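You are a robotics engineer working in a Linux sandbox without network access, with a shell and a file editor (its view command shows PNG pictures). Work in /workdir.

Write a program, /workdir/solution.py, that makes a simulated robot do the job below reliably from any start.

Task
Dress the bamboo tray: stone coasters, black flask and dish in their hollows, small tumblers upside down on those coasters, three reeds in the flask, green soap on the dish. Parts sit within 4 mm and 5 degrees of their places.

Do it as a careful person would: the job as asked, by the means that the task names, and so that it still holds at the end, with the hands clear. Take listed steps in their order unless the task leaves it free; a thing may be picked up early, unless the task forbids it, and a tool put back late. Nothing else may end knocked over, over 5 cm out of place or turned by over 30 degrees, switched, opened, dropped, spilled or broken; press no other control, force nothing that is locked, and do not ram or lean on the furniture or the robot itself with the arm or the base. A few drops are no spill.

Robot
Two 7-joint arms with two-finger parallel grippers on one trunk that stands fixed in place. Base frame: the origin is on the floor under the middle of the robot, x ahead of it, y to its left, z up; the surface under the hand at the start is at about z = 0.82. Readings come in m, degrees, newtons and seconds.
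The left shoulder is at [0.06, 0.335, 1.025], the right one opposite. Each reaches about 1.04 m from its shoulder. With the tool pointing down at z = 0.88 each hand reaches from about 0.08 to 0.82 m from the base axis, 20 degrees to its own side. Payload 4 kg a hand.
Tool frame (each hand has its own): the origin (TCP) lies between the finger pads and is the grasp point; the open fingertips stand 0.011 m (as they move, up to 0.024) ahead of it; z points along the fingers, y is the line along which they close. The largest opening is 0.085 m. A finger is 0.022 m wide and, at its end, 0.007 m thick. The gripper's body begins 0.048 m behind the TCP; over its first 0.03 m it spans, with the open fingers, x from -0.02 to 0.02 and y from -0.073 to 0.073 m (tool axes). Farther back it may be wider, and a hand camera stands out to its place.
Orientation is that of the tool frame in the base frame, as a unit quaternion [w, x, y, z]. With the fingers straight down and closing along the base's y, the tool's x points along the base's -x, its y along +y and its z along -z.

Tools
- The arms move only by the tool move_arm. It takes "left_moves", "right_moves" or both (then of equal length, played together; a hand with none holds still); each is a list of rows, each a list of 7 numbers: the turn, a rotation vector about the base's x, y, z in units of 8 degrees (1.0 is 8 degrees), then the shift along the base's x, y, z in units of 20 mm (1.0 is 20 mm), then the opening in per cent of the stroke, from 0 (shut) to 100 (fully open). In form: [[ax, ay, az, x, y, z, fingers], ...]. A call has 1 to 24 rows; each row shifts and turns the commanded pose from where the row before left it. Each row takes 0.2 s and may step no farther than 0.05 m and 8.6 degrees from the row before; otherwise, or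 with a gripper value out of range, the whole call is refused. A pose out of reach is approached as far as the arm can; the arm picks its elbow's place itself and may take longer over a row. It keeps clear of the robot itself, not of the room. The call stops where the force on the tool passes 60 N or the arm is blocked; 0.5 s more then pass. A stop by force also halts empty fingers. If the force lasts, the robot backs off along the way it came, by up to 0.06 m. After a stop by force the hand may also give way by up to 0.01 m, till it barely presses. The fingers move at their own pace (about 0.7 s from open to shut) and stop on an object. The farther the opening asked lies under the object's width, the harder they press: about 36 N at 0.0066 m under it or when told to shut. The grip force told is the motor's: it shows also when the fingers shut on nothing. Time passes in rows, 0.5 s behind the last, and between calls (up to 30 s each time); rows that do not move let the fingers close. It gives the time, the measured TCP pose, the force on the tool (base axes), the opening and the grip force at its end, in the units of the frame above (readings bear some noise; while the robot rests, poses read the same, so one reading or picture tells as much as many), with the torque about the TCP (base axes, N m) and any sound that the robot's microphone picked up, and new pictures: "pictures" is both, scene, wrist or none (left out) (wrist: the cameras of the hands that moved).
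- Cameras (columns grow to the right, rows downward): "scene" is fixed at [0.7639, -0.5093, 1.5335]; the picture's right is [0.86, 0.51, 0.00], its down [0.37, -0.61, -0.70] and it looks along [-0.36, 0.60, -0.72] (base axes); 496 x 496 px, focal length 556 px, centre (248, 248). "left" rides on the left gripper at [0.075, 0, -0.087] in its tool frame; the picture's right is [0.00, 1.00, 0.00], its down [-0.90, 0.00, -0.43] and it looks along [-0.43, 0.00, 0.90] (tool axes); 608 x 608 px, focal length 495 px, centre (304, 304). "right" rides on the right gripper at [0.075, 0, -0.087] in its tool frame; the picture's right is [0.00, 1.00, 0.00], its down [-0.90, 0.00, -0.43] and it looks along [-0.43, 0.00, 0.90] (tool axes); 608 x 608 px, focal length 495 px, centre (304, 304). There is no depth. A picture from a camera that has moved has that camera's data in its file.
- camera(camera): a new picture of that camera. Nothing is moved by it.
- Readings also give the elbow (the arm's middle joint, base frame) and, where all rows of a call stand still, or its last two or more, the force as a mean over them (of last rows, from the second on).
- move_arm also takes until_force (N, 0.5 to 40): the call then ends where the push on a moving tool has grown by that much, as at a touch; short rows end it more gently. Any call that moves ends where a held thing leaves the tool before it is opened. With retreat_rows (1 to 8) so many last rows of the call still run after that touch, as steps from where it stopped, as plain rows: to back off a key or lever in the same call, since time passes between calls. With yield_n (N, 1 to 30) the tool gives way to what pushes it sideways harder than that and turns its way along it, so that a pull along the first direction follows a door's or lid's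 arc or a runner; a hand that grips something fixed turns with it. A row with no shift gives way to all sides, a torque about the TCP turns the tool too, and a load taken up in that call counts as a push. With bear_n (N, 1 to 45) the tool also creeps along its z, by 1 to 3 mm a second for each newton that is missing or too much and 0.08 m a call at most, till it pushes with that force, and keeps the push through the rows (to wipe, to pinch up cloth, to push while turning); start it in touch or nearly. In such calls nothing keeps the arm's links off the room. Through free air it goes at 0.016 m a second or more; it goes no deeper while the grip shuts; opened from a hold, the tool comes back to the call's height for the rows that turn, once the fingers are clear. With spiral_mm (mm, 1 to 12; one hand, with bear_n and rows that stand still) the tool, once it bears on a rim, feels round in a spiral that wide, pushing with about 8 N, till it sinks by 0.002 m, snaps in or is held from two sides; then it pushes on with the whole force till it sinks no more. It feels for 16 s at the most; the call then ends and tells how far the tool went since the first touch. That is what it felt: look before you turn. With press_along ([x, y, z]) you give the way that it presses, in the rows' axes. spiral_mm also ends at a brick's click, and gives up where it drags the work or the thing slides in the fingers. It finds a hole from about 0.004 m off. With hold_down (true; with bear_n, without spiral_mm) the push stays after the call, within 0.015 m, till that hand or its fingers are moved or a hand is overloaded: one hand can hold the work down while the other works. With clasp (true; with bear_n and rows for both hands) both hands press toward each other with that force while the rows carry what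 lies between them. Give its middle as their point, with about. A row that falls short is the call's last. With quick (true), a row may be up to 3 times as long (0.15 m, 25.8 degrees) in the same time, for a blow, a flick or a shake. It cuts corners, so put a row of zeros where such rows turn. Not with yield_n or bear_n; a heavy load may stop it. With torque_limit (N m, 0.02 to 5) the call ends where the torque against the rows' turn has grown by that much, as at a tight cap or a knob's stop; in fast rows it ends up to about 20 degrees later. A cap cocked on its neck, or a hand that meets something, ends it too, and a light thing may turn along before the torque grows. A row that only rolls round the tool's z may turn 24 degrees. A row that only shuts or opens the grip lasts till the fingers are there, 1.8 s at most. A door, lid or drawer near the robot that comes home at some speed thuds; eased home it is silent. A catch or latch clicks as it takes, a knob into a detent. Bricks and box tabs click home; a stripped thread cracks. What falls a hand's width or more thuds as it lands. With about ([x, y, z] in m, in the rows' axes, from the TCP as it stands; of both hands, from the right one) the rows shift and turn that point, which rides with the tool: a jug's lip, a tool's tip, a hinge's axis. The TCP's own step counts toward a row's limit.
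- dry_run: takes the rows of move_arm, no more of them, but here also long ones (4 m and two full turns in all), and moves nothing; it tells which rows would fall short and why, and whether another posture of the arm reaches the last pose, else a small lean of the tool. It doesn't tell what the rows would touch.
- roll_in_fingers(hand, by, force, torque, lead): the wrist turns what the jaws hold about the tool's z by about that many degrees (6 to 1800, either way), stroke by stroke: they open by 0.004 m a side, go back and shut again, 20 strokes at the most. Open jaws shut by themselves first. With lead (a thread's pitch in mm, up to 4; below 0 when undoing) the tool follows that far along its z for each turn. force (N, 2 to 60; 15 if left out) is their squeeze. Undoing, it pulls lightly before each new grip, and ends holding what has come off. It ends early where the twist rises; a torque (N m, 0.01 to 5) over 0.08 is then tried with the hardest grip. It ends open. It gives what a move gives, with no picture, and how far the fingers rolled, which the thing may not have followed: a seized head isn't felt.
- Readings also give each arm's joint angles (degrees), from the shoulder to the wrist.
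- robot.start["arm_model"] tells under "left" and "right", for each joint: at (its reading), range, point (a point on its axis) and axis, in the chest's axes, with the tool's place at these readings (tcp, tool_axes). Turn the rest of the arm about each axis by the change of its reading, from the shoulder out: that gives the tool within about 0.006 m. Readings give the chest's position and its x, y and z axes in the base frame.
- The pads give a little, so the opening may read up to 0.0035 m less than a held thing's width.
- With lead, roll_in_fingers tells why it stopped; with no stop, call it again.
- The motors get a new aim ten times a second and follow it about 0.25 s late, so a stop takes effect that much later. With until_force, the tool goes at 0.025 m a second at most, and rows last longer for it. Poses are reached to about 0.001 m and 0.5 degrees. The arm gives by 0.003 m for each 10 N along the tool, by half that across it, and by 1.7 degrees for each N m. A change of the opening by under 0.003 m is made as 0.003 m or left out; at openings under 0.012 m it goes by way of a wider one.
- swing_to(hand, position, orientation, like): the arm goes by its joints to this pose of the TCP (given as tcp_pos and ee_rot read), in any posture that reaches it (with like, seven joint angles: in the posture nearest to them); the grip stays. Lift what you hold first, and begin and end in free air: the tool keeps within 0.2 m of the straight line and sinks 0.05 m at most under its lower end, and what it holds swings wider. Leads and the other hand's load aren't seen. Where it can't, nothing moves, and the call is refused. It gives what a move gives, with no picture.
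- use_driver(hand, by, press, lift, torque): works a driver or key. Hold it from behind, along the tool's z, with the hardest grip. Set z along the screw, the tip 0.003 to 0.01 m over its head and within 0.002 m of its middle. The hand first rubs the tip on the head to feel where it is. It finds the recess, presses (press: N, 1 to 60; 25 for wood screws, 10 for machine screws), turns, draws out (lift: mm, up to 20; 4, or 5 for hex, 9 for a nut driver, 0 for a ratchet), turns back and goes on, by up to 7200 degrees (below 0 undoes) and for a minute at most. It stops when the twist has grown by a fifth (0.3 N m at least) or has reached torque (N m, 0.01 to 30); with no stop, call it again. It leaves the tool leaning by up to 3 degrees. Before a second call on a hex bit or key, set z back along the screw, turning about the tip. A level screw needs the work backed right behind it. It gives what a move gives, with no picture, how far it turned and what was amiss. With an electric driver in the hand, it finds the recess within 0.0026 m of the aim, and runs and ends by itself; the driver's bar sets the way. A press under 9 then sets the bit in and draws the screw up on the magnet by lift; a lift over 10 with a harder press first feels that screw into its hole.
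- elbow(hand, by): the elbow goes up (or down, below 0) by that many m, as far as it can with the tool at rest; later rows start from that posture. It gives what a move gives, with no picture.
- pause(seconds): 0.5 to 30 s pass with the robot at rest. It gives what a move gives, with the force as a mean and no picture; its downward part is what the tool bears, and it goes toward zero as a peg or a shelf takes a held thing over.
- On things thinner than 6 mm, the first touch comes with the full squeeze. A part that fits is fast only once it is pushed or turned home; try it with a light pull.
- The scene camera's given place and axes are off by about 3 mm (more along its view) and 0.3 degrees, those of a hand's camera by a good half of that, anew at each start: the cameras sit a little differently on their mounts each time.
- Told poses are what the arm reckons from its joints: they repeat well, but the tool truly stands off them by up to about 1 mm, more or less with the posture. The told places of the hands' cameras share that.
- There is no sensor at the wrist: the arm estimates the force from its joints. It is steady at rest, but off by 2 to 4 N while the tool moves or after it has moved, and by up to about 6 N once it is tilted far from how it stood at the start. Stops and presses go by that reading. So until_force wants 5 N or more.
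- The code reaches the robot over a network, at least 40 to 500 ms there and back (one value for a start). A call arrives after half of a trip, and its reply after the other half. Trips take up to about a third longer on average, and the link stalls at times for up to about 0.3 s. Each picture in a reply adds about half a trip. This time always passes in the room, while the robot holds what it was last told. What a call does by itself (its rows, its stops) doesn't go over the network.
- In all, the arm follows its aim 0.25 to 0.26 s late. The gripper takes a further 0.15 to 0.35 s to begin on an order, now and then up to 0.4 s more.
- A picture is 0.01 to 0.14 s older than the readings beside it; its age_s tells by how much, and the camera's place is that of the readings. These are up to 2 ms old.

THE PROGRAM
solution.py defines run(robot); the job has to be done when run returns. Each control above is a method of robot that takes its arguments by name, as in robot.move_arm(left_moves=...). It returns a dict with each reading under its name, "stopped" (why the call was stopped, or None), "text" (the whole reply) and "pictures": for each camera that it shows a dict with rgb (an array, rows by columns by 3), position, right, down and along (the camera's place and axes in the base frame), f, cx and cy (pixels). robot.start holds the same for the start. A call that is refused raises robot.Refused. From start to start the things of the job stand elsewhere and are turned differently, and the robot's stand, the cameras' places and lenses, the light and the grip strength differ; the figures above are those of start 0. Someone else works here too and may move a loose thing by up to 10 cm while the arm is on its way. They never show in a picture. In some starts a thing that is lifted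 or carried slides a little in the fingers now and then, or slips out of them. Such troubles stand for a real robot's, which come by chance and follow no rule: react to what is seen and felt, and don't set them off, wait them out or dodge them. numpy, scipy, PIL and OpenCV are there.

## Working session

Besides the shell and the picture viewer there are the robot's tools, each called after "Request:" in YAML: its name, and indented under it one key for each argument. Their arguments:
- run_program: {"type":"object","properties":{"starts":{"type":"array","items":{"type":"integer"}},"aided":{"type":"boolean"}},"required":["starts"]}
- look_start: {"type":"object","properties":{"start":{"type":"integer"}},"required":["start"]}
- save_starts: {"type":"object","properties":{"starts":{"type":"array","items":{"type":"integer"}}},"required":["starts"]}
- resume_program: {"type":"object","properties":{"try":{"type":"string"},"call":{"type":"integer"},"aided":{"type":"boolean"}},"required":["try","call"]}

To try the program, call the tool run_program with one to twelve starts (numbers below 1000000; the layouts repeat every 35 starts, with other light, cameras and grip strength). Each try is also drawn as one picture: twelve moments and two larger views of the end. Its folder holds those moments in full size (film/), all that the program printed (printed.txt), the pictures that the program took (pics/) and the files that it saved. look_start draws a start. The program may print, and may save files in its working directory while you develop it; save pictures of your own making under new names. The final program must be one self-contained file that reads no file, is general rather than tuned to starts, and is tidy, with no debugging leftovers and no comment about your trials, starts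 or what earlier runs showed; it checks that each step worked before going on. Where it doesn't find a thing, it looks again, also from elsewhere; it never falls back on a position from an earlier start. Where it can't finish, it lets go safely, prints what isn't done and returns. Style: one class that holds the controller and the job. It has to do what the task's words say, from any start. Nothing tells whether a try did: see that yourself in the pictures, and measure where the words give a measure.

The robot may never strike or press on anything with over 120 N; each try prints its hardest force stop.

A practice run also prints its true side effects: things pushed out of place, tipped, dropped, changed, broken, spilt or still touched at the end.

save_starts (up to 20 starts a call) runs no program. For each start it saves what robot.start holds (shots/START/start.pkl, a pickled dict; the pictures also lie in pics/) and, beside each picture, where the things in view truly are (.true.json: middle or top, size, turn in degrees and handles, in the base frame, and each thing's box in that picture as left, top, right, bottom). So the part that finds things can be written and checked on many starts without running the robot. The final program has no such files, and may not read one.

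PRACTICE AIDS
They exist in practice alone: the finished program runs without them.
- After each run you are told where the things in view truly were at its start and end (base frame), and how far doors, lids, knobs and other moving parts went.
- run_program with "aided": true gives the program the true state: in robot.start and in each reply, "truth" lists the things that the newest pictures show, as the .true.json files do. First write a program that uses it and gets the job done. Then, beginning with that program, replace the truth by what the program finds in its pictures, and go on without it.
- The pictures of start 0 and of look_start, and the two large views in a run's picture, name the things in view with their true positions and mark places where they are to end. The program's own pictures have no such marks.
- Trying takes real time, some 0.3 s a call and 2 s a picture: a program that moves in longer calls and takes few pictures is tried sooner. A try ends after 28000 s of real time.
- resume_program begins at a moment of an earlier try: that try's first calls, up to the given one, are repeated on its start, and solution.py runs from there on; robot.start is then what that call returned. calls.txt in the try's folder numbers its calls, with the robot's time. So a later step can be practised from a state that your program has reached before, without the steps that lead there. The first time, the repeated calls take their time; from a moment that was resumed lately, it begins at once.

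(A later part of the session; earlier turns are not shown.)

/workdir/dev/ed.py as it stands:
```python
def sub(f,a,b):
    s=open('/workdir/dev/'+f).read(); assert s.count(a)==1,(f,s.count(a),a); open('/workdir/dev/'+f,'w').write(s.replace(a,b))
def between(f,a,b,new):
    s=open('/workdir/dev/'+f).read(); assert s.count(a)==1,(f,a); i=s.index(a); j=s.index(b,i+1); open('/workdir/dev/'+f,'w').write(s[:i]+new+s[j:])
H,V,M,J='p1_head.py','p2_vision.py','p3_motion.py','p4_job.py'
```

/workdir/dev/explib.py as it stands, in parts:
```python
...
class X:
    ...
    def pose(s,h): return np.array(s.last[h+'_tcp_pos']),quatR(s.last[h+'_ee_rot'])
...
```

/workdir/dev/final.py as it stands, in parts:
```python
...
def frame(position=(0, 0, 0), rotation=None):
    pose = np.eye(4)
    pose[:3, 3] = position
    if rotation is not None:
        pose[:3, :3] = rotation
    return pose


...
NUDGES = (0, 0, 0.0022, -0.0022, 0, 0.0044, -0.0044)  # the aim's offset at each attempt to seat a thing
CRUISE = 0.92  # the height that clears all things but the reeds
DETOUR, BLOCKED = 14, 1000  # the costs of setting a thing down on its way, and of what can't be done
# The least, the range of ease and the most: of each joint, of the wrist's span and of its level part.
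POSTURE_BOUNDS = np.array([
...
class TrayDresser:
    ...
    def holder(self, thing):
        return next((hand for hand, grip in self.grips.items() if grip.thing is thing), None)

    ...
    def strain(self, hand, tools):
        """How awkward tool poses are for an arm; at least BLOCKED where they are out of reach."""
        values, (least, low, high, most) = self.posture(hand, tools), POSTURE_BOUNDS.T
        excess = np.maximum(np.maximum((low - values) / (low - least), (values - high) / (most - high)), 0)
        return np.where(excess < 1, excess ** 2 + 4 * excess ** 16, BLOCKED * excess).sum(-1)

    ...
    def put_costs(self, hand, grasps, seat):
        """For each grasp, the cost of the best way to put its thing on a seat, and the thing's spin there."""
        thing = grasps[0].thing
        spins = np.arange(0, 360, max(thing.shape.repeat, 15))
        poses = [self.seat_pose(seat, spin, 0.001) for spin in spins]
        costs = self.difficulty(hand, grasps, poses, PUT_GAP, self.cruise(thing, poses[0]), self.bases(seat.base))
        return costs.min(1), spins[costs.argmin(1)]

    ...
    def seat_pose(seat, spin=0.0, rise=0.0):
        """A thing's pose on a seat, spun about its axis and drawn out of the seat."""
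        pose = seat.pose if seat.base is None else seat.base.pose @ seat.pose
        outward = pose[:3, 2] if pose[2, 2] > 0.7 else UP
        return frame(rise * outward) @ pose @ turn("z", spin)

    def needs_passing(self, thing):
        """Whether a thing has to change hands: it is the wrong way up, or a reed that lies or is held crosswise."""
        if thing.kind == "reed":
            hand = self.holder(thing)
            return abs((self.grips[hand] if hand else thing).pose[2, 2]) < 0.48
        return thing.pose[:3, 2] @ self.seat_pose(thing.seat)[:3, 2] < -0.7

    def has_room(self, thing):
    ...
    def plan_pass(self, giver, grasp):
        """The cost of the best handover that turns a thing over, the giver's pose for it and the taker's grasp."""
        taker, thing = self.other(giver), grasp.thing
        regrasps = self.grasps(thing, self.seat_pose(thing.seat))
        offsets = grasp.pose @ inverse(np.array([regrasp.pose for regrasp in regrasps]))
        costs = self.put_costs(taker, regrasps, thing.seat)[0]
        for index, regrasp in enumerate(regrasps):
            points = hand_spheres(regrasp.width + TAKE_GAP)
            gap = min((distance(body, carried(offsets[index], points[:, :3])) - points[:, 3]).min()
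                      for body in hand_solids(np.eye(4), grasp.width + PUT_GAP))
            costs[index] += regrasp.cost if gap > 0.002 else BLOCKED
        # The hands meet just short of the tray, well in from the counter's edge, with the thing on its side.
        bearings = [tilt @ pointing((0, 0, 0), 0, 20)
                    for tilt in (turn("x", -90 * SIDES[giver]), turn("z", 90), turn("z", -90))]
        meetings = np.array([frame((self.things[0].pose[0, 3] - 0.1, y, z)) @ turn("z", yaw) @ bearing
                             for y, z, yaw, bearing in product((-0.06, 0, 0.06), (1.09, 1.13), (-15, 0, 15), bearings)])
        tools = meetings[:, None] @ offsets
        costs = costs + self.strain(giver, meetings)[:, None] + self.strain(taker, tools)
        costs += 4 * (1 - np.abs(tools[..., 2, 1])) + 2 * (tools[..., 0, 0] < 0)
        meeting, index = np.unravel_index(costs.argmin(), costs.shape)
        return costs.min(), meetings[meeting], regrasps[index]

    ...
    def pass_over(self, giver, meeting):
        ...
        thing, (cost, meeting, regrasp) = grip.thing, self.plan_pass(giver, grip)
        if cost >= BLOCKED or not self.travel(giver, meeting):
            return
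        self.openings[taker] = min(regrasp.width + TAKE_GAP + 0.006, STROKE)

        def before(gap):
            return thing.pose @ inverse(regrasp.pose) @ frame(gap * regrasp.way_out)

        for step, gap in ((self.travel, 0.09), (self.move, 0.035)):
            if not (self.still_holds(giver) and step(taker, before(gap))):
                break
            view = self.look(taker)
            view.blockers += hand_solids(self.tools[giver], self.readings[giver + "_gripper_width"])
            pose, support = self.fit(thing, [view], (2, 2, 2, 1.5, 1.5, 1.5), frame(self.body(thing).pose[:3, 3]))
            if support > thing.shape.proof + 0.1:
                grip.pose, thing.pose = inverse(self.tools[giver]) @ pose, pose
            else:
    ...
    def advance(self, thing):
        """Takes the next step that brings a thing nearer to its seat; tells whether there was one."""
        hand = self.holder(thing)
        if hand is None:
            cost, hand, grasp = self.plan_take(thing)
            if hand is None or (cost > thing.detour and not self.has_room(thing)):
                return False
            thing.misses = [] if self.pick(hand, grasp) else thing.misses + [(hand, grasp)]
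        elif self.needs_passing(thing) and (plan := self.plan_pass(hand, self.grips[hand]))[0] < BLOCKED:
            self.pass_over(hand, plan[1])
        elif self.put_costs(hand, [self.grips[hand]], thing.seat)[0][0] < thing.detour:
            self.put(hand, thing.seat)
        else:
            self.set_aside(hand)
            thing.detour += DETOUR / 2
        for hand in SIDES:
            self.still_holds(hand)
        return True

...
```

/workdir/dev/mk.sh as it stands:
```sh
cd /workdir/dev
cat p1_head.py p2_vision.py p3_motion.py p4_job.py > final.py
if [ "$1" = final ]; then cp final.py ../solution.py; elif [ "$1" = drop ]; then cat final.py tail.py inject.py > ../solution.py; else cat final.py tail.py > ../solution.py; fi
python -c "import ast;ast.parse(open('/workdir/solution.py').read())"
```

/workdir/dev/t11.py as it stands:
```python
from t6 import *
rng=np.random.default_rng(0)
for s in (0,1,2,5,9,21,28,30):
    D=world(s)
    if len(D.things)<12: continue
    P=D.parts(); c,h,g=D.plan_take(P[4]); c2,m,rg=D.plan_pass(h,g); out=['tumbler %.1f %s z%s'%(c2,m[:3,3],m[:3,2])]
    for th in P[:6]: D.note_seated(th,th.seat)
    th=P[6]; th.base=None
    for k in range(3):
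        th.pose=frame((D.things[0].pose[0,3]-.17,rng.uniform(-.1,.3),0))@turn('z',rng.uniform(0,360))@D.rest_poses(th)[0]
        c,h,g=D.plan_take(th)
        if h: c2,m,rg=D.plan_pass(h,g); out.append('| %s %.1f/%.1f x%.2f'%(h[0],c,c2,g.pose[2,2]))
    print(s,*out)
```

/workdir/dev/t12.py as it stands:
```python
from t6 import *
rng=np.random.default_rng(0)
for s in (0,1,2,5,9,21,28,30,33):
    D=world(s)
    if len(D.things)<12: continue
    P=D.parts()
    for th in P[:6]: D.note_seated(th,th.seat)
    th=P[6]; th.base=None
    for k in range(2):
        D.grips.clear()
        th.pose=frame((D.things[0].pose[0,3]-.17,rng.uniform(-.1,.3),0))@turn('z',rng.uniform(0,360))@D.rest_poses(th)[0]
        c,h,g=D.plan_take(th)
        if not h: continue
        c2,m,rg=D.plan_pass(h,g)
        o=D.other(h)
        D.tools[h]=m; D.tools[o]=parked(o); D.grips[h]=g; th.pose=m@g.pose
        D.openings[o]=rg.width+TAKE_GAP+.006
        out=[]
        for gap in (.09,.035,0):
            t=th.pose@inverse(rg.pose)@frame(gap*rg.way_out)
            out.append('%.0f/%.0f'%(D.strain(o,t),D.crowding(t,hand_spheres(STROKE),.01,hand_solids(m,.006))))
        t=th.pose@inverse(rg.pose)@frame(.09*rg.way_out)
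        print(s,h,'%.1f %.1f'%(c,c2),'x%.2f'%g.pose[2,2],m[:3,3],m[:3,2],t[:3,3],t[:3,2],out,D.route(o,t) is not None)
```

```bash
cd /workdir/dev && python t11.py > /tmp/before.txt; cat > e90.py <<'E'
from ed import *
sub(M,'''        """Whether a thing has to change hands: it is the wrong way up, or a reed that lies or is held crosswise."""
        if thing.kind == "reed":
            hand = self.holder(thing)
            return abs((self.grips[hand] if hand else thing).pose[2, 2]) < 0.48
        return thing.pose[:3, 2] @ self.seat_pose(thing.seat)[:3, 2] < -0.7
''','''        """Whether a thing has to change hands: it is the wrong way up, or a reed that lies or is held amiss."""
        if thing.kind != "reed":
            return thing.pose[:3, 2] @ self.seat_pose(thing.seat)[:3, 2] < -0.7
        hand = self.holder(thing)
        return not self.can_seat(hand) if hand else abs(thing.pose[2, 2]) < 0.5

    def can_seat(self, hand):
        """Whether the thing in a hand can go to its seat as it is held."""
        grip = self.grips[hand]
        return self.put_costs(hand, [grip], grip.thing.seat)[0][0] < grip.thing.detour
''')
sub(M,'''        costs = costs + self.strain(giver, meetings)[:, None] + self.strain(taker, tools)
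''','''        standoffs = tools @ np.array([frame(STANDOFF * regrasp.way_out) for regrasp in regrasps])
        costs = costs + self.strain(giver, meetings)[:, None] + self.strain(taker, tools)
        costs += BLOCKED * (self.strain(taker, standoffs) > 40)
''')
sub(J,'''((self.travel, 0.09), (self.move, 0.035))''','''((self.travel, STANDOFF), (self.move, 0.035))''')
sub(J,'''        elif self.put_costs(hand, [self.grips[hand]], thing.seat)[0][0] < thing.detour:
''','''        elif self.can_seat(hand):
''')
sub(H,'''CRUISE = 0.92  # the height that clears all things but the reeds
''','''CRUISE = 0.92  # the height that clears all things but the reeds
STANDOFF = 0.09  # how far off a hand begins when it takes a thing from the other
''')
E
python e90.py; sh mk.sh; python t11.py > /tmp/after.txt; diff <(cut -d'|' -f1 /tmp/before.txt) <(cut -d'|' -f1 /tmp/after.txt); python t12.py | cut -c1-150
```

```text
0 right 0.0 0.0 x0.31 [0.53 0.   1.09] [ 0.09  0.33 -0.94] [0.58 0.18 1.07] [ 0.05 -1.   -0.03] ['0/0', '0/0', '0/0'] True
0 left 0.3 0.0 x0.31 [ 0.53 -0.06  1.09] [ 0.09 -0.33 -0.94] [ 0.58 -0.26  1.07] [ 0.17  0.98 -0.03] ['0/0', '0/0', '0/0'] True
1 left 1.6 1.4 x0.31 [0.67 0.06 1.09] [ 0.09 -0.33 -0.94] [ 0.72 -0.12  1.07] [ 0.17  0.98 -0.03] ['0/2', '0/1', '0/1'] True
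1 left 1.8 1.5 x0.17 [0.67 0.06 1.09] [ 0.09 -0.33 -0.94] [ 0.72 -0.12  1.1 ] [ 0.18  0.97 -0.16] ['0/0', '0/0', '0/0'] True
2 left 14.0 1051.2 x0.31 [0.7  0.06 1.09] [ 0.09 -0.33 -0.94] [ 0.74 -0.12  1.07] [ 0.55  0.81 -0.22] ['0/1', '0/0', '0/0'] True
2 right 3.7 3.1 x0.64 [0.7  0.   1.13] [ 0.09  1.   -0.  ] [0.83 0.13 1.13] [ 0.26 -0.97  0.  ] ['0/0', '0/0', '0/0'] True
5 left 0.3 0.1 x0.17 [ 0.54 -0.06  1.09] [-0.   -0.34 -0.94] [ 0.53 -0.25  1.1 ] [ 0.31  0.94 -0.17] ['0/0', '0/1', '0/0'] True
5 left 0.5 0.1 x0.17 [ 0.54 -0.06  1.09] [-0.   -0.34 -0.94] [ 0.53 -0.25  1.1 ] [ 0.31  0.94 -0.17] ['0/0', '0/1', '0/0'] True
9 left 1.4 1.3 x-0.17 [0.64 0.06 1.13] [ 0.57 -0.82 -0.  ] [ 0.48 -0.03  1.13] [ 1. -0. -0.] ['1/0', '1/0', '1/0'] False
9 right 1.3 1.2 x-0.31 [0.64 0.   1.09] [ 0.09  0.33 -0.94] [ 0.58 -0.17  1.06] [0.91 0.42 0.02] ['0/0', '0/1', '0/2'] True
21 left 0.5 0.1 x0.31 [0.64 0.06 1.09] [ 0.09 -0.33 -0.94] [ 0.68 -0.12  1.07] [ 0.17  0.98 -0.03] ['0/1', '0/0', '0/1'] True
21 right 1.2 1.2 x-0.31 [0.64 0.   1.09] [ 0.09  0.33 -0.94] [ 0.58 -0.17  1.06] [0.91 0.42 0.02] ['0/0', '0/0', '0/1'] True
28 left 3.2 3.2 x-0.31 [0.69 0.06 1.09] [ 0.09 -0.33 -0.94] [0.63 0.23 1.06] [ 0.97 -0.26  0.02] ['0/0', '0/0', '0/1'] True
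28 left 2.5 2.4 x0.17 [0.69 0.06 1.09] [ 0.09 -0.33 -0.94] [ 0.72 -0.12  1.1 ] [ 0.56  0.77 -0.31] ['0/0', '0/0', '0/0'] True
30 right 1.2 1.2 x-0.31 [0.64 0.   1.09] [ 0.09  0.33 -0.94] [ 0.58 -0.17  1.06] [0.91 0.42 0.02] ['0/0', '0/0', '0/1'] True
30 left 1.2 1.1 x-0.17 [0.64 0.06 1.13] [ 0.57 -0.82 -0.  ] [ 0.48 -0.03  1.13] [ 1. -0. -0.] ['1/0', '1/0', '1/0'] False
33 left 2.6 2.5 x0.31 [0.69 0.06 1.09] [ 0.09 -0.33 -0.94] [ 0.72 -0.12  1.07] [ 0.55  0.81 -0.22] ['0/1', '0/0', '0/0'] True
33 left 3.2 3.2 x-0.31 [0.69 0.06 1.09] [ 0.09 -0.33 -0.94] [0.63 0.23 1.06] [ 0.97 -0.26  0.02] ['0/0', '0/0', '0/1'] True
```

```bash
cd /workdir/dev && grep -n "can_seat\|STANDOFF" p*.py | cut -c1-150; sh mk.sh; cat inject_reed.py >> ../solution.py; python -c "import ast;ast.parse(open('/workdir/solution.py').read())"; awk 'length>120' final.py | wc -l
```

```text
p1_head.py:237:STANDOFF = 0.09  # how far off a hand begins when it takes a thing from the other
p3_motion.py:293:        return not self.can_seat(hand) if hand else abs(thing.pose[2, 2]) < 0.5
p3_motion.py:295:    def can_seat(self, hand):
p3_motion.py:322:        standoffs = tools @ np.array([frame(STANDOFF * regrasp.way_out) for regrasp in regrasps])
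p4_job.py:302:        for step, gap in ((self.travel, STANDOFF), (self.move, 0.035)):
p4_job.py:401:        elif self.can_seat(hand):
0
```

Request:
run_program:
  starts: [68,69,70,71]
  aided: true

```text
start 68: the program ran to its end; ended at 1111 s after 415 calls; force stops 0; side effects: none; picture: runs/026_start68/film.png
truly, at the start (base frame, m): bamboo tray middle [0.785, -0.05, 0.827], turned -90.0 degrees; stone coaster middle [0.755, 0.19, 0.825], turned -17.0 degrees; small tumbler middle [0.657, 0.277, 0.859], turned 139.0 degrees; stone coaster middle [0.643, 0.059, 0.825], turned 141.0 degrees; small tumbler middle [0.563, -0.055, 0.859], turned 40.0 degrees; scent flask middle [0.66, -0.109, 0.855], turned 9.0 degrees; thick reed middle [0.661, -0.169, 0.911], turned -90.0 degrees; thick reed middle [0.661, -0.201, 0.911], turned -90.0 degrees; thick reed middle [0.661, -0.233, 0.911], turned -90.0 degrees; small dish middle [0.574, -0.227, 0.827], turned 15.0 degrees; soap cake middle [0.684, -0.352, 0.828], turned -157.0 degrees; reed stand middle [0.663, -0.202, 0.837], turned -90.0 degrees
truly, at the end (base frame, m): bamboo tray middle [0.785, -0.05, 0.827], turned -90.0 degrees; stone coaster middle [0.786, 0.075, 0.836], turned -61.0 degrees; small tumbler middle [0.785, 0.076, 0.881], turned -65.0 degrees; stone coaster middle [0.785, -0.008, 0.836], turned -173.0 degrees; small tumbler middle [0.784, -0.009, 0.881], turned -11.0 degrees; scent flask middle [0.785, -0.093, 0.866], turned 90.0 degrees; thick reed middle [0.784, -0.093, 0.931], turned -89.0 degrees; thick reed middle [0.784, -0.113, 0.931], turned -152.0 degrees; thick reed middle [0.784, -0.073, 0.931], turned -76.0 degrees; small dish middle [0.785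, -0.176, 0.838], turned 90.0 degrees; soap cake middle [0.786, -0.176, 0.851], turned -158.0 degrees
truly, parts that move: hair dryer switch slides from 0 (shut) to 16 (open) mm: -0 at the start, -0 to -0 on the way, -0 at the end
The tray is dressed.

start 69: the program ran to its end; ended at 850 s after 328 calls; force stops 0; side effects: none; picture: runs/026_start69/film.png
truly, at the start (base frame, m): bamboo tray middle [0.725, -0.152, 0.827], turned 90.0 degrees; stone coaster middle [0.726, 0.164, 0.825], turned -90.0 degrees; small tumbler middle [0.526, 0.054, 0.859], turned 16.0 degrees; stone coaster middle [0.617, -0.074, 0.825], turned -100.0 degrees; small tumbler middle [0.558, -0.307, 0.859], turned -81.0 degrees; scent flask middle [0.528, -0.057, 0.855], turned 60.0 degrees; thick reed middle [0.625, -0.211, 0.911], turned -90.0 degrees; thick reed middle [0.625, -0.243, 0.911], turned -90.0 degrees; thick reed middle [0.625, -0.275, 0.911], turned -90.0 degrees; small dish middle [0.524, -0.183, 0.827], turned -176.0 degrees; soap cake middle [0.59, 0.213, 0.828], turned 16.0 degrees; reed stand middle [0.627, -0.245, 0.837], turned -90.0 degrees
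truly, at the end (base frame, m): bamboo tray middle [0.725, -0.152, 0.827], turned 90.0 degrees; stone coaster middle [0.724, -0.194, 0.836], turned -150.0 degrees; small tumbler middle [0.725, -0.195, 0.881], turned 30.0 degrees; stone coaster middle [0.726, -0.278, 0.836], turned -85.0 degrees; small tumbler middle [0.726, -0.279, 0.881], turned 28.0 degrees; scent flask middle [0.725, -0.11, 0.866], turned 90.0 degrees; thick reed middle [0.725, -0.111, 0.931], turned -87.0 degrees; thick reed middle [0.725, -0.131, 0.931], turned -150.0 degrees; thick reed middle [0.725, -0.09, 0.931], turned -59.0 degrees; small dish middle [0.724, -0.026, 0.838], turned -90.0 degrees; soap cake middle [0.724, -0.026, 0.851], turned -44.0 degrees; drinking glass middle [0.683, -0.642, 0.864], turned -83.0 degrees
truly, parts that move: hair dryer switch slides from 0 (shut) to 16 (open) mm: -0 at the start, -0 to -0 on the way, -0 at the end
The tray is dressed.

start 70: the program ran to its end; ended at 796 s after 336 calls; force stops 0; side effects: none; picture: runs/026_start70/film.png
truly, at the start (base frame, m): bamboo tray middle [0.633, 0.066, 0.827], turned -91.0 degrees; stone coaster middle [0.436, 0.251, 0.825], turned -154.0 degrees; small tumbler middle [0.558, 0.298, 0.859], turned 80.0 degrees; stone coaster middle [0.515, 0.134, 0.825], turned -101.0 degrees; small tumbler middle [0.394, 0.046, 0.859], turned 103.0 degrees; scent flask middle [0.503, 0.023, 0.855], turned -69.0 degrees; thick reed middle [0.518, -0.083, 0.911], turned -95.0 degrees; thick reed middle [0.515, -0.115, 0.911], turned -95.0 degrees; thick reed middle [0.512, -0.147, 0.911], turned -95.0 degrees; small dish middle [0.422, -0.083, 0.827], turned -81.0 degrees; soap cake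 middle [0.499, -0.259, 0.828], turned 176.0 degrees; reed stand middle [0.517, -0.117, 0.837], turned -95.0 degrees; drinking glass middle [0.583, -0.492, 0.864], turned -83.0 degrees; paper coaster middle [0.765, -0.102, 0.82], turned -111.0 degrees
truly, at the end (base frame, m): bamboo tray middle [0.633, 0.066, 0.827], turned -91.0 degrees; stone coaster middle [0.634, 0.108, 0.836], turned -169.0 degrees; small tumbler middle [0.635, 0.192, 0.881], turned 12.0 degrees; stone coaster middle [0.635, 0.192, 0.836], turned -72.0 degrees; small tumbler middle [0.633, 0.108, 0.881], turned -163.0 degrees; scent flask middle [0.632, 0.024, 0.866], turned -91.0 degrees; thick reed middle [0.546, 0.019, 0.864], turned -73.0 degrees; thick reed middle [0.632, 0.045, 0.931], turned 13.0 degrees; thick reed middle [0.632, 0.004, 0.931], turned -90.0 degrees; small dish middle [0.631, -0.061, 0.838], turned -91.0 degrees; soap cake middle [0.631, -0.061, 0.851], turned -79.0 degrees; drinking glass middle [0.583, -0.492, 0.864], turned -83.0 degrees
truly, parts that move: hair dryer switch slides from 0 (shut) to 16 (open) mm: -0 at the start, -0 to -0 on the way, -0 at the end; bamboo box drawer slides from 0 (shut) to 150 (open) mm: 0 at the start, 0 to 0 on the way, 0 at the end
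Not done: a reed isn't seen to be in its place.

start 71: the program ran to its end; ended at 858 s after 373 calls; force stops 0; side effects: none; picture: runs/026_start71/film.png
truly, at the start (base frame, m): bamboo tray middle [0.774, -0.041, 0.827], turned -91.0 degrees; stone coaster middle [0.673, 0.105, 0.825], turned -90.0 degrees; small tumbler middle [0.595, 0.1, 0.859], turned 97.0 degrees; stone coaster middle [0.636, 0.011, 0.825], turned -83.0 degrees; small tumbler middle [0.61, 0.189, 0.859], turned -88.0 degrees; scent flask middle [0.66, -0.091, 0.855], turned -75.0 degrees; thick reed middle [0.666, -0.161, 0.911], turned -85.0 degrees; thick reed middle [0.669, -0.192, 0.911], turned -85.0 degrees; thick reed middle [0.671, -0.224, 0.911], turned -85.0 degrees; small dish middle [0.584, -0.171, 0.827], turned -99.0 degrees; soap cake middle [0.574, -0.274, 0.828], turned 158.0 degrees; reed stand middle [0.671, -0.194, 0.837], turned -85.0 degrees
truly, at the end (base frame, m): bamboo tray middle [0.774, -0.041, 0.827], turned -91.0 degrees; stone coaster middle [0.778, 0.084, 0.836], turned -106.0 degrees; small tumbler middle [0.777, 0.085, 0.881], turned -68.0 degrees; stone coaster middle [0.775, 0.001, 0.836], turned -99.0 degrees; small tumbler middle [0.775, 0.001, 0.881], turned 72.0 degrees; scent flask middle [0.773, -0.084, 0.866], turned -91.0 degrees; thick reed middle [0.758, -0.135, 0.837], turned 92.0 degrees; thick reed middle [0.774, -0.064, 0.931], turned -16.0 degrees; thick reed middle [0.772, -0.105, 0.931], turned -75.0 degrees; small dish middle [0.771, -0.168, 0.838], turned -91.0 degrees; soap cake middle [0.772, -0.167, 0.851], turned -127.0 degrees
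truly, parts that move: hair dryer switch slides from 0 (shut) to 16 (open) mm: -0 at the start, -0 to -0 on the way, -0 at the end
Not done: a reed isn't seen to be in its place.
```

```bash
cd /workdir/dev && for s in 70 71; do echo == $s; awk '/INJECT/{f=1} f' ../runs/026_start$s/dev.log | grep '!!\|plan' | cut -c1-165 | head -28; done
```

```text
== 70
200 472.9 !! INJECT reed carry [ 613.8   17.8 1004.6] tilt 0
203 478.3 !! LANDED [([0.547, 0.019, 0.864], 61), ([0.515, -0.114, 0.911], 2), ([0.512, -0.146, 0.911], 2)]
203 478.3 !! find reed
207 484.6 !! confirm failed reed views 2 tint False
207 484.6 !! search reed 0.49 [584.9 201.8 823. ] t90 E[ 37.4  97.8 -41. ] T61; 0.49 [584.   91.8 823. ] t90 ; 0.48 [584.3 112.7 823. ] t90 ;
207 484.6 !! inspect reed
211 501.4 !! confirm failed reed views 2 tint True
215 507.9 !! confirm failed reed views 2 tint False
215 507.9 !! inspect -> False
215 507.9 !! inspect reed
219 513.5 !! confirm failed reed views 2 tint False
223 520.6 !! confirm failed reed views 2 tint False
223 520.6 !! inspect -> False
223 520.6 !! inspect reed
227 527.7 !! confirm failed reed views 2 tint False
231 534.9 !! confirm failed reed views 2 tint False
231 534.9 !! inspect -> False
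249 572.4 !! confirm failed reed views 8 tint True
249 572.4 !! search reed 0.57 [847.1  -5.  823. ] t90 E[ 299.5 -109.   -41. ] T61; 0.57 [ 845.7 -141.3  823. ] t90 ; 0.56 [846.5 106.8 823. ] t90 ;
249 572.4 !! inspect reed
253 595.8 !! no plan reed
253 595.8 plan reed left cost 0.1 w 6 at [ 517.5 -116.4  826. ] az -95 lean 25
279 654.5 plan reed right cost 0.0 w 6 at [ 514.5 -148.   826. ] az 10 lean 18
302 706.9 plan soap left cost 0.3 w 42 at [ 500.  -257.2  820. ] az -75 lean 25
326 762.5 !! no plan reed
330 773.6 !! no plan reed
== 71
175 415.3 !! INJECT reed carry [ 751.  -109.2 1004.8] tilt 0
178 420.4 !! LANDED [([0.758, -0.135, 0.837], 90), ([0.668, -0.192, 0.911], 2), ([0.671, -0.224, 0.911], 2)]
178 420.4 !! find reed
182 425.6 !! confirm failed reed views 2 tint False
182 425.6 !! search reed 0.62 [722.5 -38.4 823. ] t90 E[-36.7  11.6 -14. ] T90; 0.49 [ 717.6 -202.   847. ] t90 ; 0.41 [503.2  -7.1 823. ] t90 ;
182 425.6 !! inspect reed
186 442.6 !! confirm failed reed views 2 tint False
190 450.5 !! confirm failed reed views 2 tint False
190 450.5 !! inspect -> False
190 450.5 !! inspect reed
194 458.5 plan reed right cost 5.8 w 6 at [ 716.6 -203.4  847. ] az 89 lean 18
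197 466.9 !! confirm failed reed views 1 tint False
198 468.1 !! pick -> False
198 468.1 !! inspect reed
202 476.9 !! confirm failed reed views 2 tint True
206 485.0 plan reed right cost 8.9 w 6 at [ 715.9 -203.   847. ] az 88 lean 18
209 493.6 !! confirm failed reed views 1 tint False
210 494.8 !! pick -> False
210 494.8 !! inspect reed
214 503.7 !! confirm failed reed views 2 tint True
218 511.6 plan reed right cost 11.9 w 6 at [ 715.3 -204.3  847. ] az 88 lean 18
221 520.0 !! confirm failed reed views 1 tint False
222 521.2 !! pick -> False
222 521.2 !! inspect reed
226 530.0 !! confirm failed reed views 2 tint True
230 538.0 !!plan reed right cost 15.2 w 6 at [ 715.2 -206.2  847. ] az 88 lean 18
233 546.8 !! confirm failed reed views 1 tint False
234 548.0 !! pick -> False
```

```bash
cd /workdir/dev && mkdir -p old9 && cp p1_head.py p2_vision.py p3_motion.py p4_job.py old9/ && sh mk.sh final && cmp final.py ../solution.py && wc -l ../solution.py && awk 'length>120' ../solution.py | wc -l && (python -m pyflakes ../solution.py 2>&1 | head); grep -n "open(\|truth\|pickle\|print(\|^class \|^import\|^from" ../solution.py; python - <<'E'
import ast,re,collections
src=open('/workdir/solution.py').read(); t=ast.parse(src)
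names=[n.name for n in ast.walk(t) if isinstance(n,ast.FunctionDef)]
for n in t.body:
    if isinstance(n,ast.Assign):
        for x in ast.walk(n.targets[0]):
            if isinstance(x,ast.Name): names.append(x.id)
print('used once:',[n for n in names if len(re.findall(r'\b'+n+r'\b',src))<2])
# unused locals
for f in ast.walk(t):
    if isinstance(f,ast.FunctionDef):
        st={x.id for x in ast.walk(f) if isinstance(x,ast.Name) and isinstance(x.ctx,ast.Store)}|{a.arg for a in f.args.args}
        ld={x.id for x in ast.walk(f) if isinstance(x,ast.Name) and isinstance(x.ctx,ast.Load)}
        u=st-ld-{'_','self'}
        if u: print(f.name,u)
E
cat p2_vision.py
```

```text
1423 ../solution.py
0
python3.13: No module named pyflakes
7:from contextlib import suppress
8:from itertools import product
9:from types import SimpleNamespace as Record
11:import cv2
12:import numpy as np
13:from scipy import ndimage
14:from scipy.spatial.transform import Rotation
319:class TrayDresser:
1419:        print("Not done: " + "; ".join(undone) + "." if undone else "The tray is dressed.")
used once: ['run', '__init__']


class TrayDresser:
    """Controls both arms and does the job."""

    def __init__(self, robot):
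        self.robot = robot
        self.readings = robot.start
        self.height_errors = dict.fromkeys(SIDES, 0.0)
        self.tools = {hand: self.told_tool(hand) for hand in SIDES}
        self.openings = dict.fromkeys(SIDES, STROKE)
        self.mounts = dict.fromkeys(SIDES, MOUNT)
        self.counter_colours = {}
        self.things = []
        self.unseen_zones = []
        self.spots = []
        self.grips = {}
        self.scatter = np.vstack([np.zeros(6), np.random.default_rng(0).uniform(-2, 2, (299, 6))])

    # ------------------------------------------------------------ pictures

    def view(self, hand):
        """The picture that came with the newest readings."""
        picture = self.readings["pictures"][hand]
        image = picture["rgb"].astype(np.float32)
        slope = ndimage.gaussian_filter(image, (1, 1, 0), order=(0, 1, 0))
        tool, opening = self.told_tool(hand), self.readings[hand + "_gripper_width"]
        blockers = finger_solids(tool, opening)
        if hand in self.grips:
            blockers.append(self.body(self.grips[hand].thing))
        return Record(hand=hand, image=image, grain=np.median(length(slope)) + 0.05, tool=tool, opening=opening,
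                      pose=tool @ self.mounts[hand], focal=picture["f"], blockers=blockers,
                      centre=np.array([picture["cx"], picture["cy"]]) - 0.5)

    @staticmethod
    def project(view, points):
        """Pixels and depths of points."""
        local = (points - view.pose[:3, 3]) @ view.pose[:3, :3]
        depth = np.maximum(local[..., 2], 0.01)
        return view.centre + view.focal * local[..., :2] / depth[..., None], depth

    def visible(self, view, points, blockers):
        """Which points lie in a picture and behind none of some solids."""
        pixels, _ = self.project(view, points)
        seen = (np.abs(pixels - view.centre) < view.centre - 4).all(1)
        for body in blockers:
            if seen.any():
                seen[seen] = ~hides(body, view.pose[:3, 3], points[seen])
        return seen

    @staticmethod
    def outline(edges, pose, eye, is_clear):
        """Starts and ends of those edges that stand out to an eye."""
        sight = carried(inverse(pose), eye) - edges[:, :3]
        first, second = (sight * edges[:, 6:9]).sum(1) > 0, (sight * edges[:, 9:12]).sum(1) > 0
        edges = edges[(first != second) | ((edges[:, 12] > 0) & (first | second | is_clear))]
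        return carried(pose, edges[:, :3]), carried(pose, edges[:, 3:6])

    def edge_cues(self, view, edges, pose, anchor, blockers=(), is_clear=False):
        """For points along the edges: pixels moved per twist of the anchor, and the contrast across the edge."""
        starts, ends = self.outline(edges, pose, view.pose[:3, 3], is_clear)
        (first, near), (last, far) = self.project(view, starts), self.project(view, ends)
        spans = np.minimum(length(last - first), 2000) + 1e-6
        marks = np.arange(1.0, spans.sum(), np.clip(spans.sum() / 300, 2, 5))
        index = np.searchsorted(np.cumsum(spans), marks)
        part = 1 - (np.cumsum(spans)[index] - marks) / spans[index]
        part = part * near[index] / (part * near[index] + (1 - part) * far[index])
        points = starts[index] + part[:, None] * (ends - starts)[index]
        seen = self.visible(view, points, blockers)
        points, along = points[seen], unit(last - first)[index[seen]]
        offsets = np.arange(-REACH - 3.5, REACH + 3.6, 0.5)
        if not len(points):
            return np.zeros((0, 6)), np.zeros((0, len(offsets) - 12))
        pixels, depth = self.project(view, points)
        across = along[:, ::-1] * (1, -1)
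        pull = np.c_[view.focal * across, -((pixels - view.centre) * across).sum(1)] / depth[:, None]
        pull = pull @ view.pose[:3, :3].T @ anchor[:3, :3]
        lines = pixels[:, None] + offsets[:, None] * across[:, None]
        colours = sum(cv2.remap(view.image, (lines + step * along[:, None]).astype(np.float32), None,
                                cv2.INTER_LINEAR, borderMode=cv2.BORDER_REPLICATE) for step in (-1, 0, 1)) / 3
        contrast = length(ndimage.gaussian_filter1d(colours, 2, axis=1, order=1))[:, 6:-6] / view.grain
        return np.c_[pull, np.cross(carried(inverse(anchor), points), pull)], contrast * (3.3 if is_clear else 2)

    @staticmethod
    def crests(contrast):
        """How surely each step across an edge is a crest of the contrast, and that crest's offset in pixels."""
        before, peak, after = contrast[:, :-2], contrast[:, 1:-1], contrast[:, 2:]
        sureness = (peak >= before) * (peak > after) * peak ** 4 / (peak ** 4 + 4.0 ** 4)
        finer = np.clip((after - before) / (2 * peak - before - after + 1e-9), -1, 1) / 4
        return sureness, np.arange(-REACH, REACH + 0.1, 0.5) + finer

    def align(self, cues, spread):
        """The twist that lays edges on the pictures, and the share of them that is then borne out.

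        cues(twist) gives the edge cues; spread holds the doubt in each part of the twist.
        Many trial twists climb to the nearest crests, and the best one is kept.
        """
        spread, twist = np.array(spread) + 1e-7, np.zeros(6)
        for count, scale, windows in ((300, 1, (4, 2.5, 1.5, 1)), (40, 0.3, (2, 1.4, 1)), (1, 0, (1, 0.8))):
            pulls, contrast = cues(twist)
            if len(pulls) < 12:
                return twist, 0.0
            sureness, offsets = self.crests(contrast)
            squares = (pulls[:, :, None] * pulls[:, None]).reshape(-1, 36)
            trials = self.scatter[:count] * spread * scale
            for window in windows:
                mass, moment = (ndimage.gaussian_filter1d(part, 2 * window, mode="constant") * 5 * window
                                for part in (sureness, sureness * offsets))
                for _ in range(3):
                    steps = np.round(2 * (trials @ pulls.T + REACH)).astype(int).clip(0, 4 * REACH)
                    steps = np.arange(len(pulls)), steps
                    weights, aims = np.minimum(mass[steps], 1), moment[steps] / (mass[steps] + 1e-9)
                    normal = (weights @ squares).reshape(-1, 6, 6) + np.diag(4 / spread ** 2)
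                    drive = (weights * aims) @ pulls - 4 * twist / spread ** 2
                    trials = np.linalg.solve(normal, drive[..., None])[..., 0]
            best = np.argmax(weights.mean(1) - 0.004 * length((twist + trials) / spread) ** 2)
            twist = twist + trials[best]
        return twist, weights.mean()

    def calibrate(self, hand, views):
        """Finds where a hand's camera truly sits from how it sees the finger pads."""
        def cues(twist):
            found = [self.edge_cues(view, pad_edges(view.opening), view.tool @ frame(twist[:3]), view.tool)
                     for view in views]
            return map(np.vstack, zip(*found))

        twist, _ = self.align(cues, (0.002, 0.002, 0.004, 0, 0, 0))
        self.mounts[hand] = frame(-twist[:3]) @ self.mounts[hand]
        for view in views:
            view.pose = view.tool @ self.mounts[hand]
        pixels = np.vstack([view.image[:350:8, ::8].reshape(-1, 3) for view in views])
        self.counter_colours[hand] = np.median(pixels[pixels[:, 1] > np.median(pixels[:, 1])], 0)

    def fit(self, thing, views, spread, anchor=None, guess=None):
        """A thing's pose in the views and how well they bear it out. The spread is in mm and degrees."""
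        guess = thing.pose if guess is None else guess
        anchor = frame(guess[:3, 3]) if anchor is None else anchor
        is_clear = thing.shape.is_clear
        others = [self.body(other) for other in self.known() if other is not thing]

        def moved(twist):
            return anchor @ twisted(np.eye(4), twist) @ inverse(anchor) @ guess

        def cues(twist):
            pose = moved(twist)
            itself = [] if is_clear else [self.body(thing, pose, -0.0008)]
            found = [self.edge_cues(view, thing.shape.edges, pose, anchor, others + itself + (
                view.blockers[:6] if self.holder(thing) else view.blockers), is_clear) for view in views]
            return map(np.vstack, zip(*found))

        twist, support = self.align(cues, np.r_[np.multiply(spread[:3], 0.001), np.radians(spread[3:])])
        return moved(twist), support

    def fit_leaning(self, thing, views, spread, anchor, leans):
        """The best of the fits that begin from leans about an anchor's x and y. More lean needs more proof."""
        def merit(fit):
            return fit[1] - 0.85 * min(length(twist_between(thing.pose, fit[0])[3:]), 0.12)

        return max((self.fit(thing, views, spread, anchor, anchor @ turn("xy", lean) @ inverse(anchor) @ thing.pose)
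                    for lean in leans), key=merit)

    def has_tint(self, thing, pose, views):
        """Whether the views show the thing's own colour at a pose. Glass shows that of the counter behind it."""
        inside, colours = self.filling(thing, pose, 0.3 if thing.shape.is_round else 0.42)[:60], []
        others = [self.body(other) for other in self.known()
                  if other is not thing and (other.base is thing or thing.shape.is_clear)]
        for view in views:
            points = on_level(view.pose[:3, 3], inside, COUNTER) if thing.shape.is_clear else inside
            pixels = self.project(view, points[self.visible(view, points, view.blockers + others)])[0]
            pixels = pixels.round().astype(int)
            colours += list((view.image[pixels[:, 1], pixels[:, 0]] + 4) / (self.counter_colours[view.hand] + 4))
        if len(colours) < 8:
            return thing.shape.is_clear
        red, green, blue = np.median(np.log(colours), 0)
        return all(low < value < high for value, (low, high) in zip((red - green, blue - green), thing.shape.tint))

    def edge_map(self, views, corner, size, masks, faintest):
        """Edges on a level plane in cells of 1.5 mm, each a complex number with twice its normal's angle."""
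        grid = corner + 0.0015 * np.stack([*np.meshgrid(*map(np.arange, size)), np.zeros(size[::-1])], -1)
        total, count = np.zeros(size[::-1], complex), np.zeros(size[::-1])
        for view in views:
            pixels = self.project(view, grid)[0].astype(np.float32)
            free = np.ones(view.image.shape[:2], np.uint8)
            for body in view.blockers + masks:
                corners = circle(1, 1) if body.is_round else ring(1, 1, 0, 1)
                corners = carried(body.pose, body.half * np.vstack([corners, -corners]))
                cv2.fillConvexPoly(free, cv2.convexHull(self.project(view, corners)[0].astype(np.int32)), 0)
            free = cv2.erode(cv2.remap(free, pixels, None, cv2.INTER_NEAREST), np.ones((3, 3), np.uint8))
            flat = cv2.remap(cv2.GaussianBlur(view.image, (0, 0), 0.7), pixels, None, cv2.INTER_LINEAR)
            slope = (cv2.Sobel(flat, -1, 1, 0) + 1j * cv2.Sobel(flat, -1, 0, 1)) / 8
            edges = (slope ** 2).sum(2)
            total += free * edges / (np.abs(edges) + (faintest * view.grain) ** 2)
            count += free
        return total / (count + 0.5)

    def sightings(self, thing, rest, views, low, high, masks):
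        """The likeliest poses, between two corners of the counter, of a thing that is turned from a rest pose."""
        starts, ends = self.outline(thing.shape.edges, rest, 100 * UP, False)
        heights = (starts[:, 2] + ends[:, 2]) / 2
        upper = heights > min(self.body(thing, rest).pose[2, 3], heights.max()) - 0.003
        starts, ends = starts[upper], ends[upper]
        pieces = np.ceil(length(ends - starts) / 0.0005).astype(int)
        points = np.vstack([np.linspace(*line, endpoint=False) for line in zip(starts, ends, pieces)])
        normals = np.repeat(-np.exp(2j * np.arctan2(*(ends - starts).T[1::-1])), pieces)
        radius = length(points[:, :2]).max()
        corner = np.r_[np.subtract(low, radius), np.median(points[:, 2])]
        size = tuple(((np.subtract(high, low) + 2 * radius) / 0.0015).astype(int))
        edges = self.edge_map(views, corner, size, masks, 2.5 if thing.shape.is_clear else 5)
        shrink = 1 + int(radius / 0.07)
        cell, middle = 0.0015 * shrink, int(radius / 0.0015 / shrink) + 2
        parts = [cv2.resize(part, None, fx=1 / shrink, fy=1 / shrink, interpolation=cv2.INTER_AREA)
                 for part in (edges.real, edges.imag)]
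        repeat = thing.shape.repeat if abs(rest[2, 2]) > 0.9 else 360
        yaws, scores = np.arange(0, np.radians(repeat), 2 * cell / radius), []
        for yaw in yaws:
            cells = (points[:, 0] + 1j * points[:, 1]) * np.exp(1j * yaw) / cell + middle * (1 + 1j)
            kernel = np.zeros((2 * middle + 1,) * 2, complex)
            np.add.at(kernel, (cells.imag.round().astype(int), cells.real.round().astype(int)), normals)
            kernel *= np.exp(2j * yaw) / len(points)
            scores.append(sum(cv2.filter2D(part.astype(np.float32), -1, weights, borderType=cv2.BORDER_CONSTANT)
                              for part, weights in zip(parts, (kernel.real, kernel.imag))))
        best = np.max(scores, 0)
        rows, columns = np.nonzero(best == ndimage.maximum_filter(best, 9))
        order = np.argsort(-best[rows, columns])[:16]
        return [frame((*corner[:2] + cell * np.array([column, row]) + (cell - 0.0015) / 2, 0))
                @ turn("z", np.degrees(yaws[np.argmax([score[row, column] for score in scores])])) @ rest
                for row, column in zip(rows[order], columns[order])]

    # ------------------------------------------------------------ the world

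    @staticmethod
    def body(thing, pose=None, margin=0.0):
        """The solid that holds a thing, where it is or at another pose."""
        pose = thing.pose if pose is None else pose
        return solid(pose @ frame(thing.shape.half[2] * UP), thing.shape.half + margin, thing.shape.is_round)

    def filling(self, thing, pose, spread=0.35):
        """Points scattered in a thing at a pose."""
        return carried(pose, (self.scatter[:, :3] * spread + UP) * thing.shape.half)

    def gap(self, thing, pose, others):
        """How far the core of a thing at a pose keeps from other things."""
        return min((distance(self.body(other), self.filling(thing, pose)).min() for other in others), default=1)

    def holder(self, thing):
        return next((hand for hand, grip in self.grips.items() if grip.thing is thing), None)

    def told_tool(self, hand):
        """A tool's pose in the newest readings. The camera's axes, where given, tell its turn more finely."""
        picture = (self.readings.get("pictures") or {}).get(hand)
        if picture:
            camera = Rotation.from_matrix(np.c_[picture["right"], picture["down"], picture["along"]])
            rotation = camera.as_matrix() @ MOUNT[:3, :3].T
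        else:
            rotation = Rotation.from_quat(np.roll(self.readings[hand + "_ee_rot"], -1)).as_matrix()
        return raised(frame(self.readings[hand + "_tcp_pos"], rotation), self.height_errors[hand])
```

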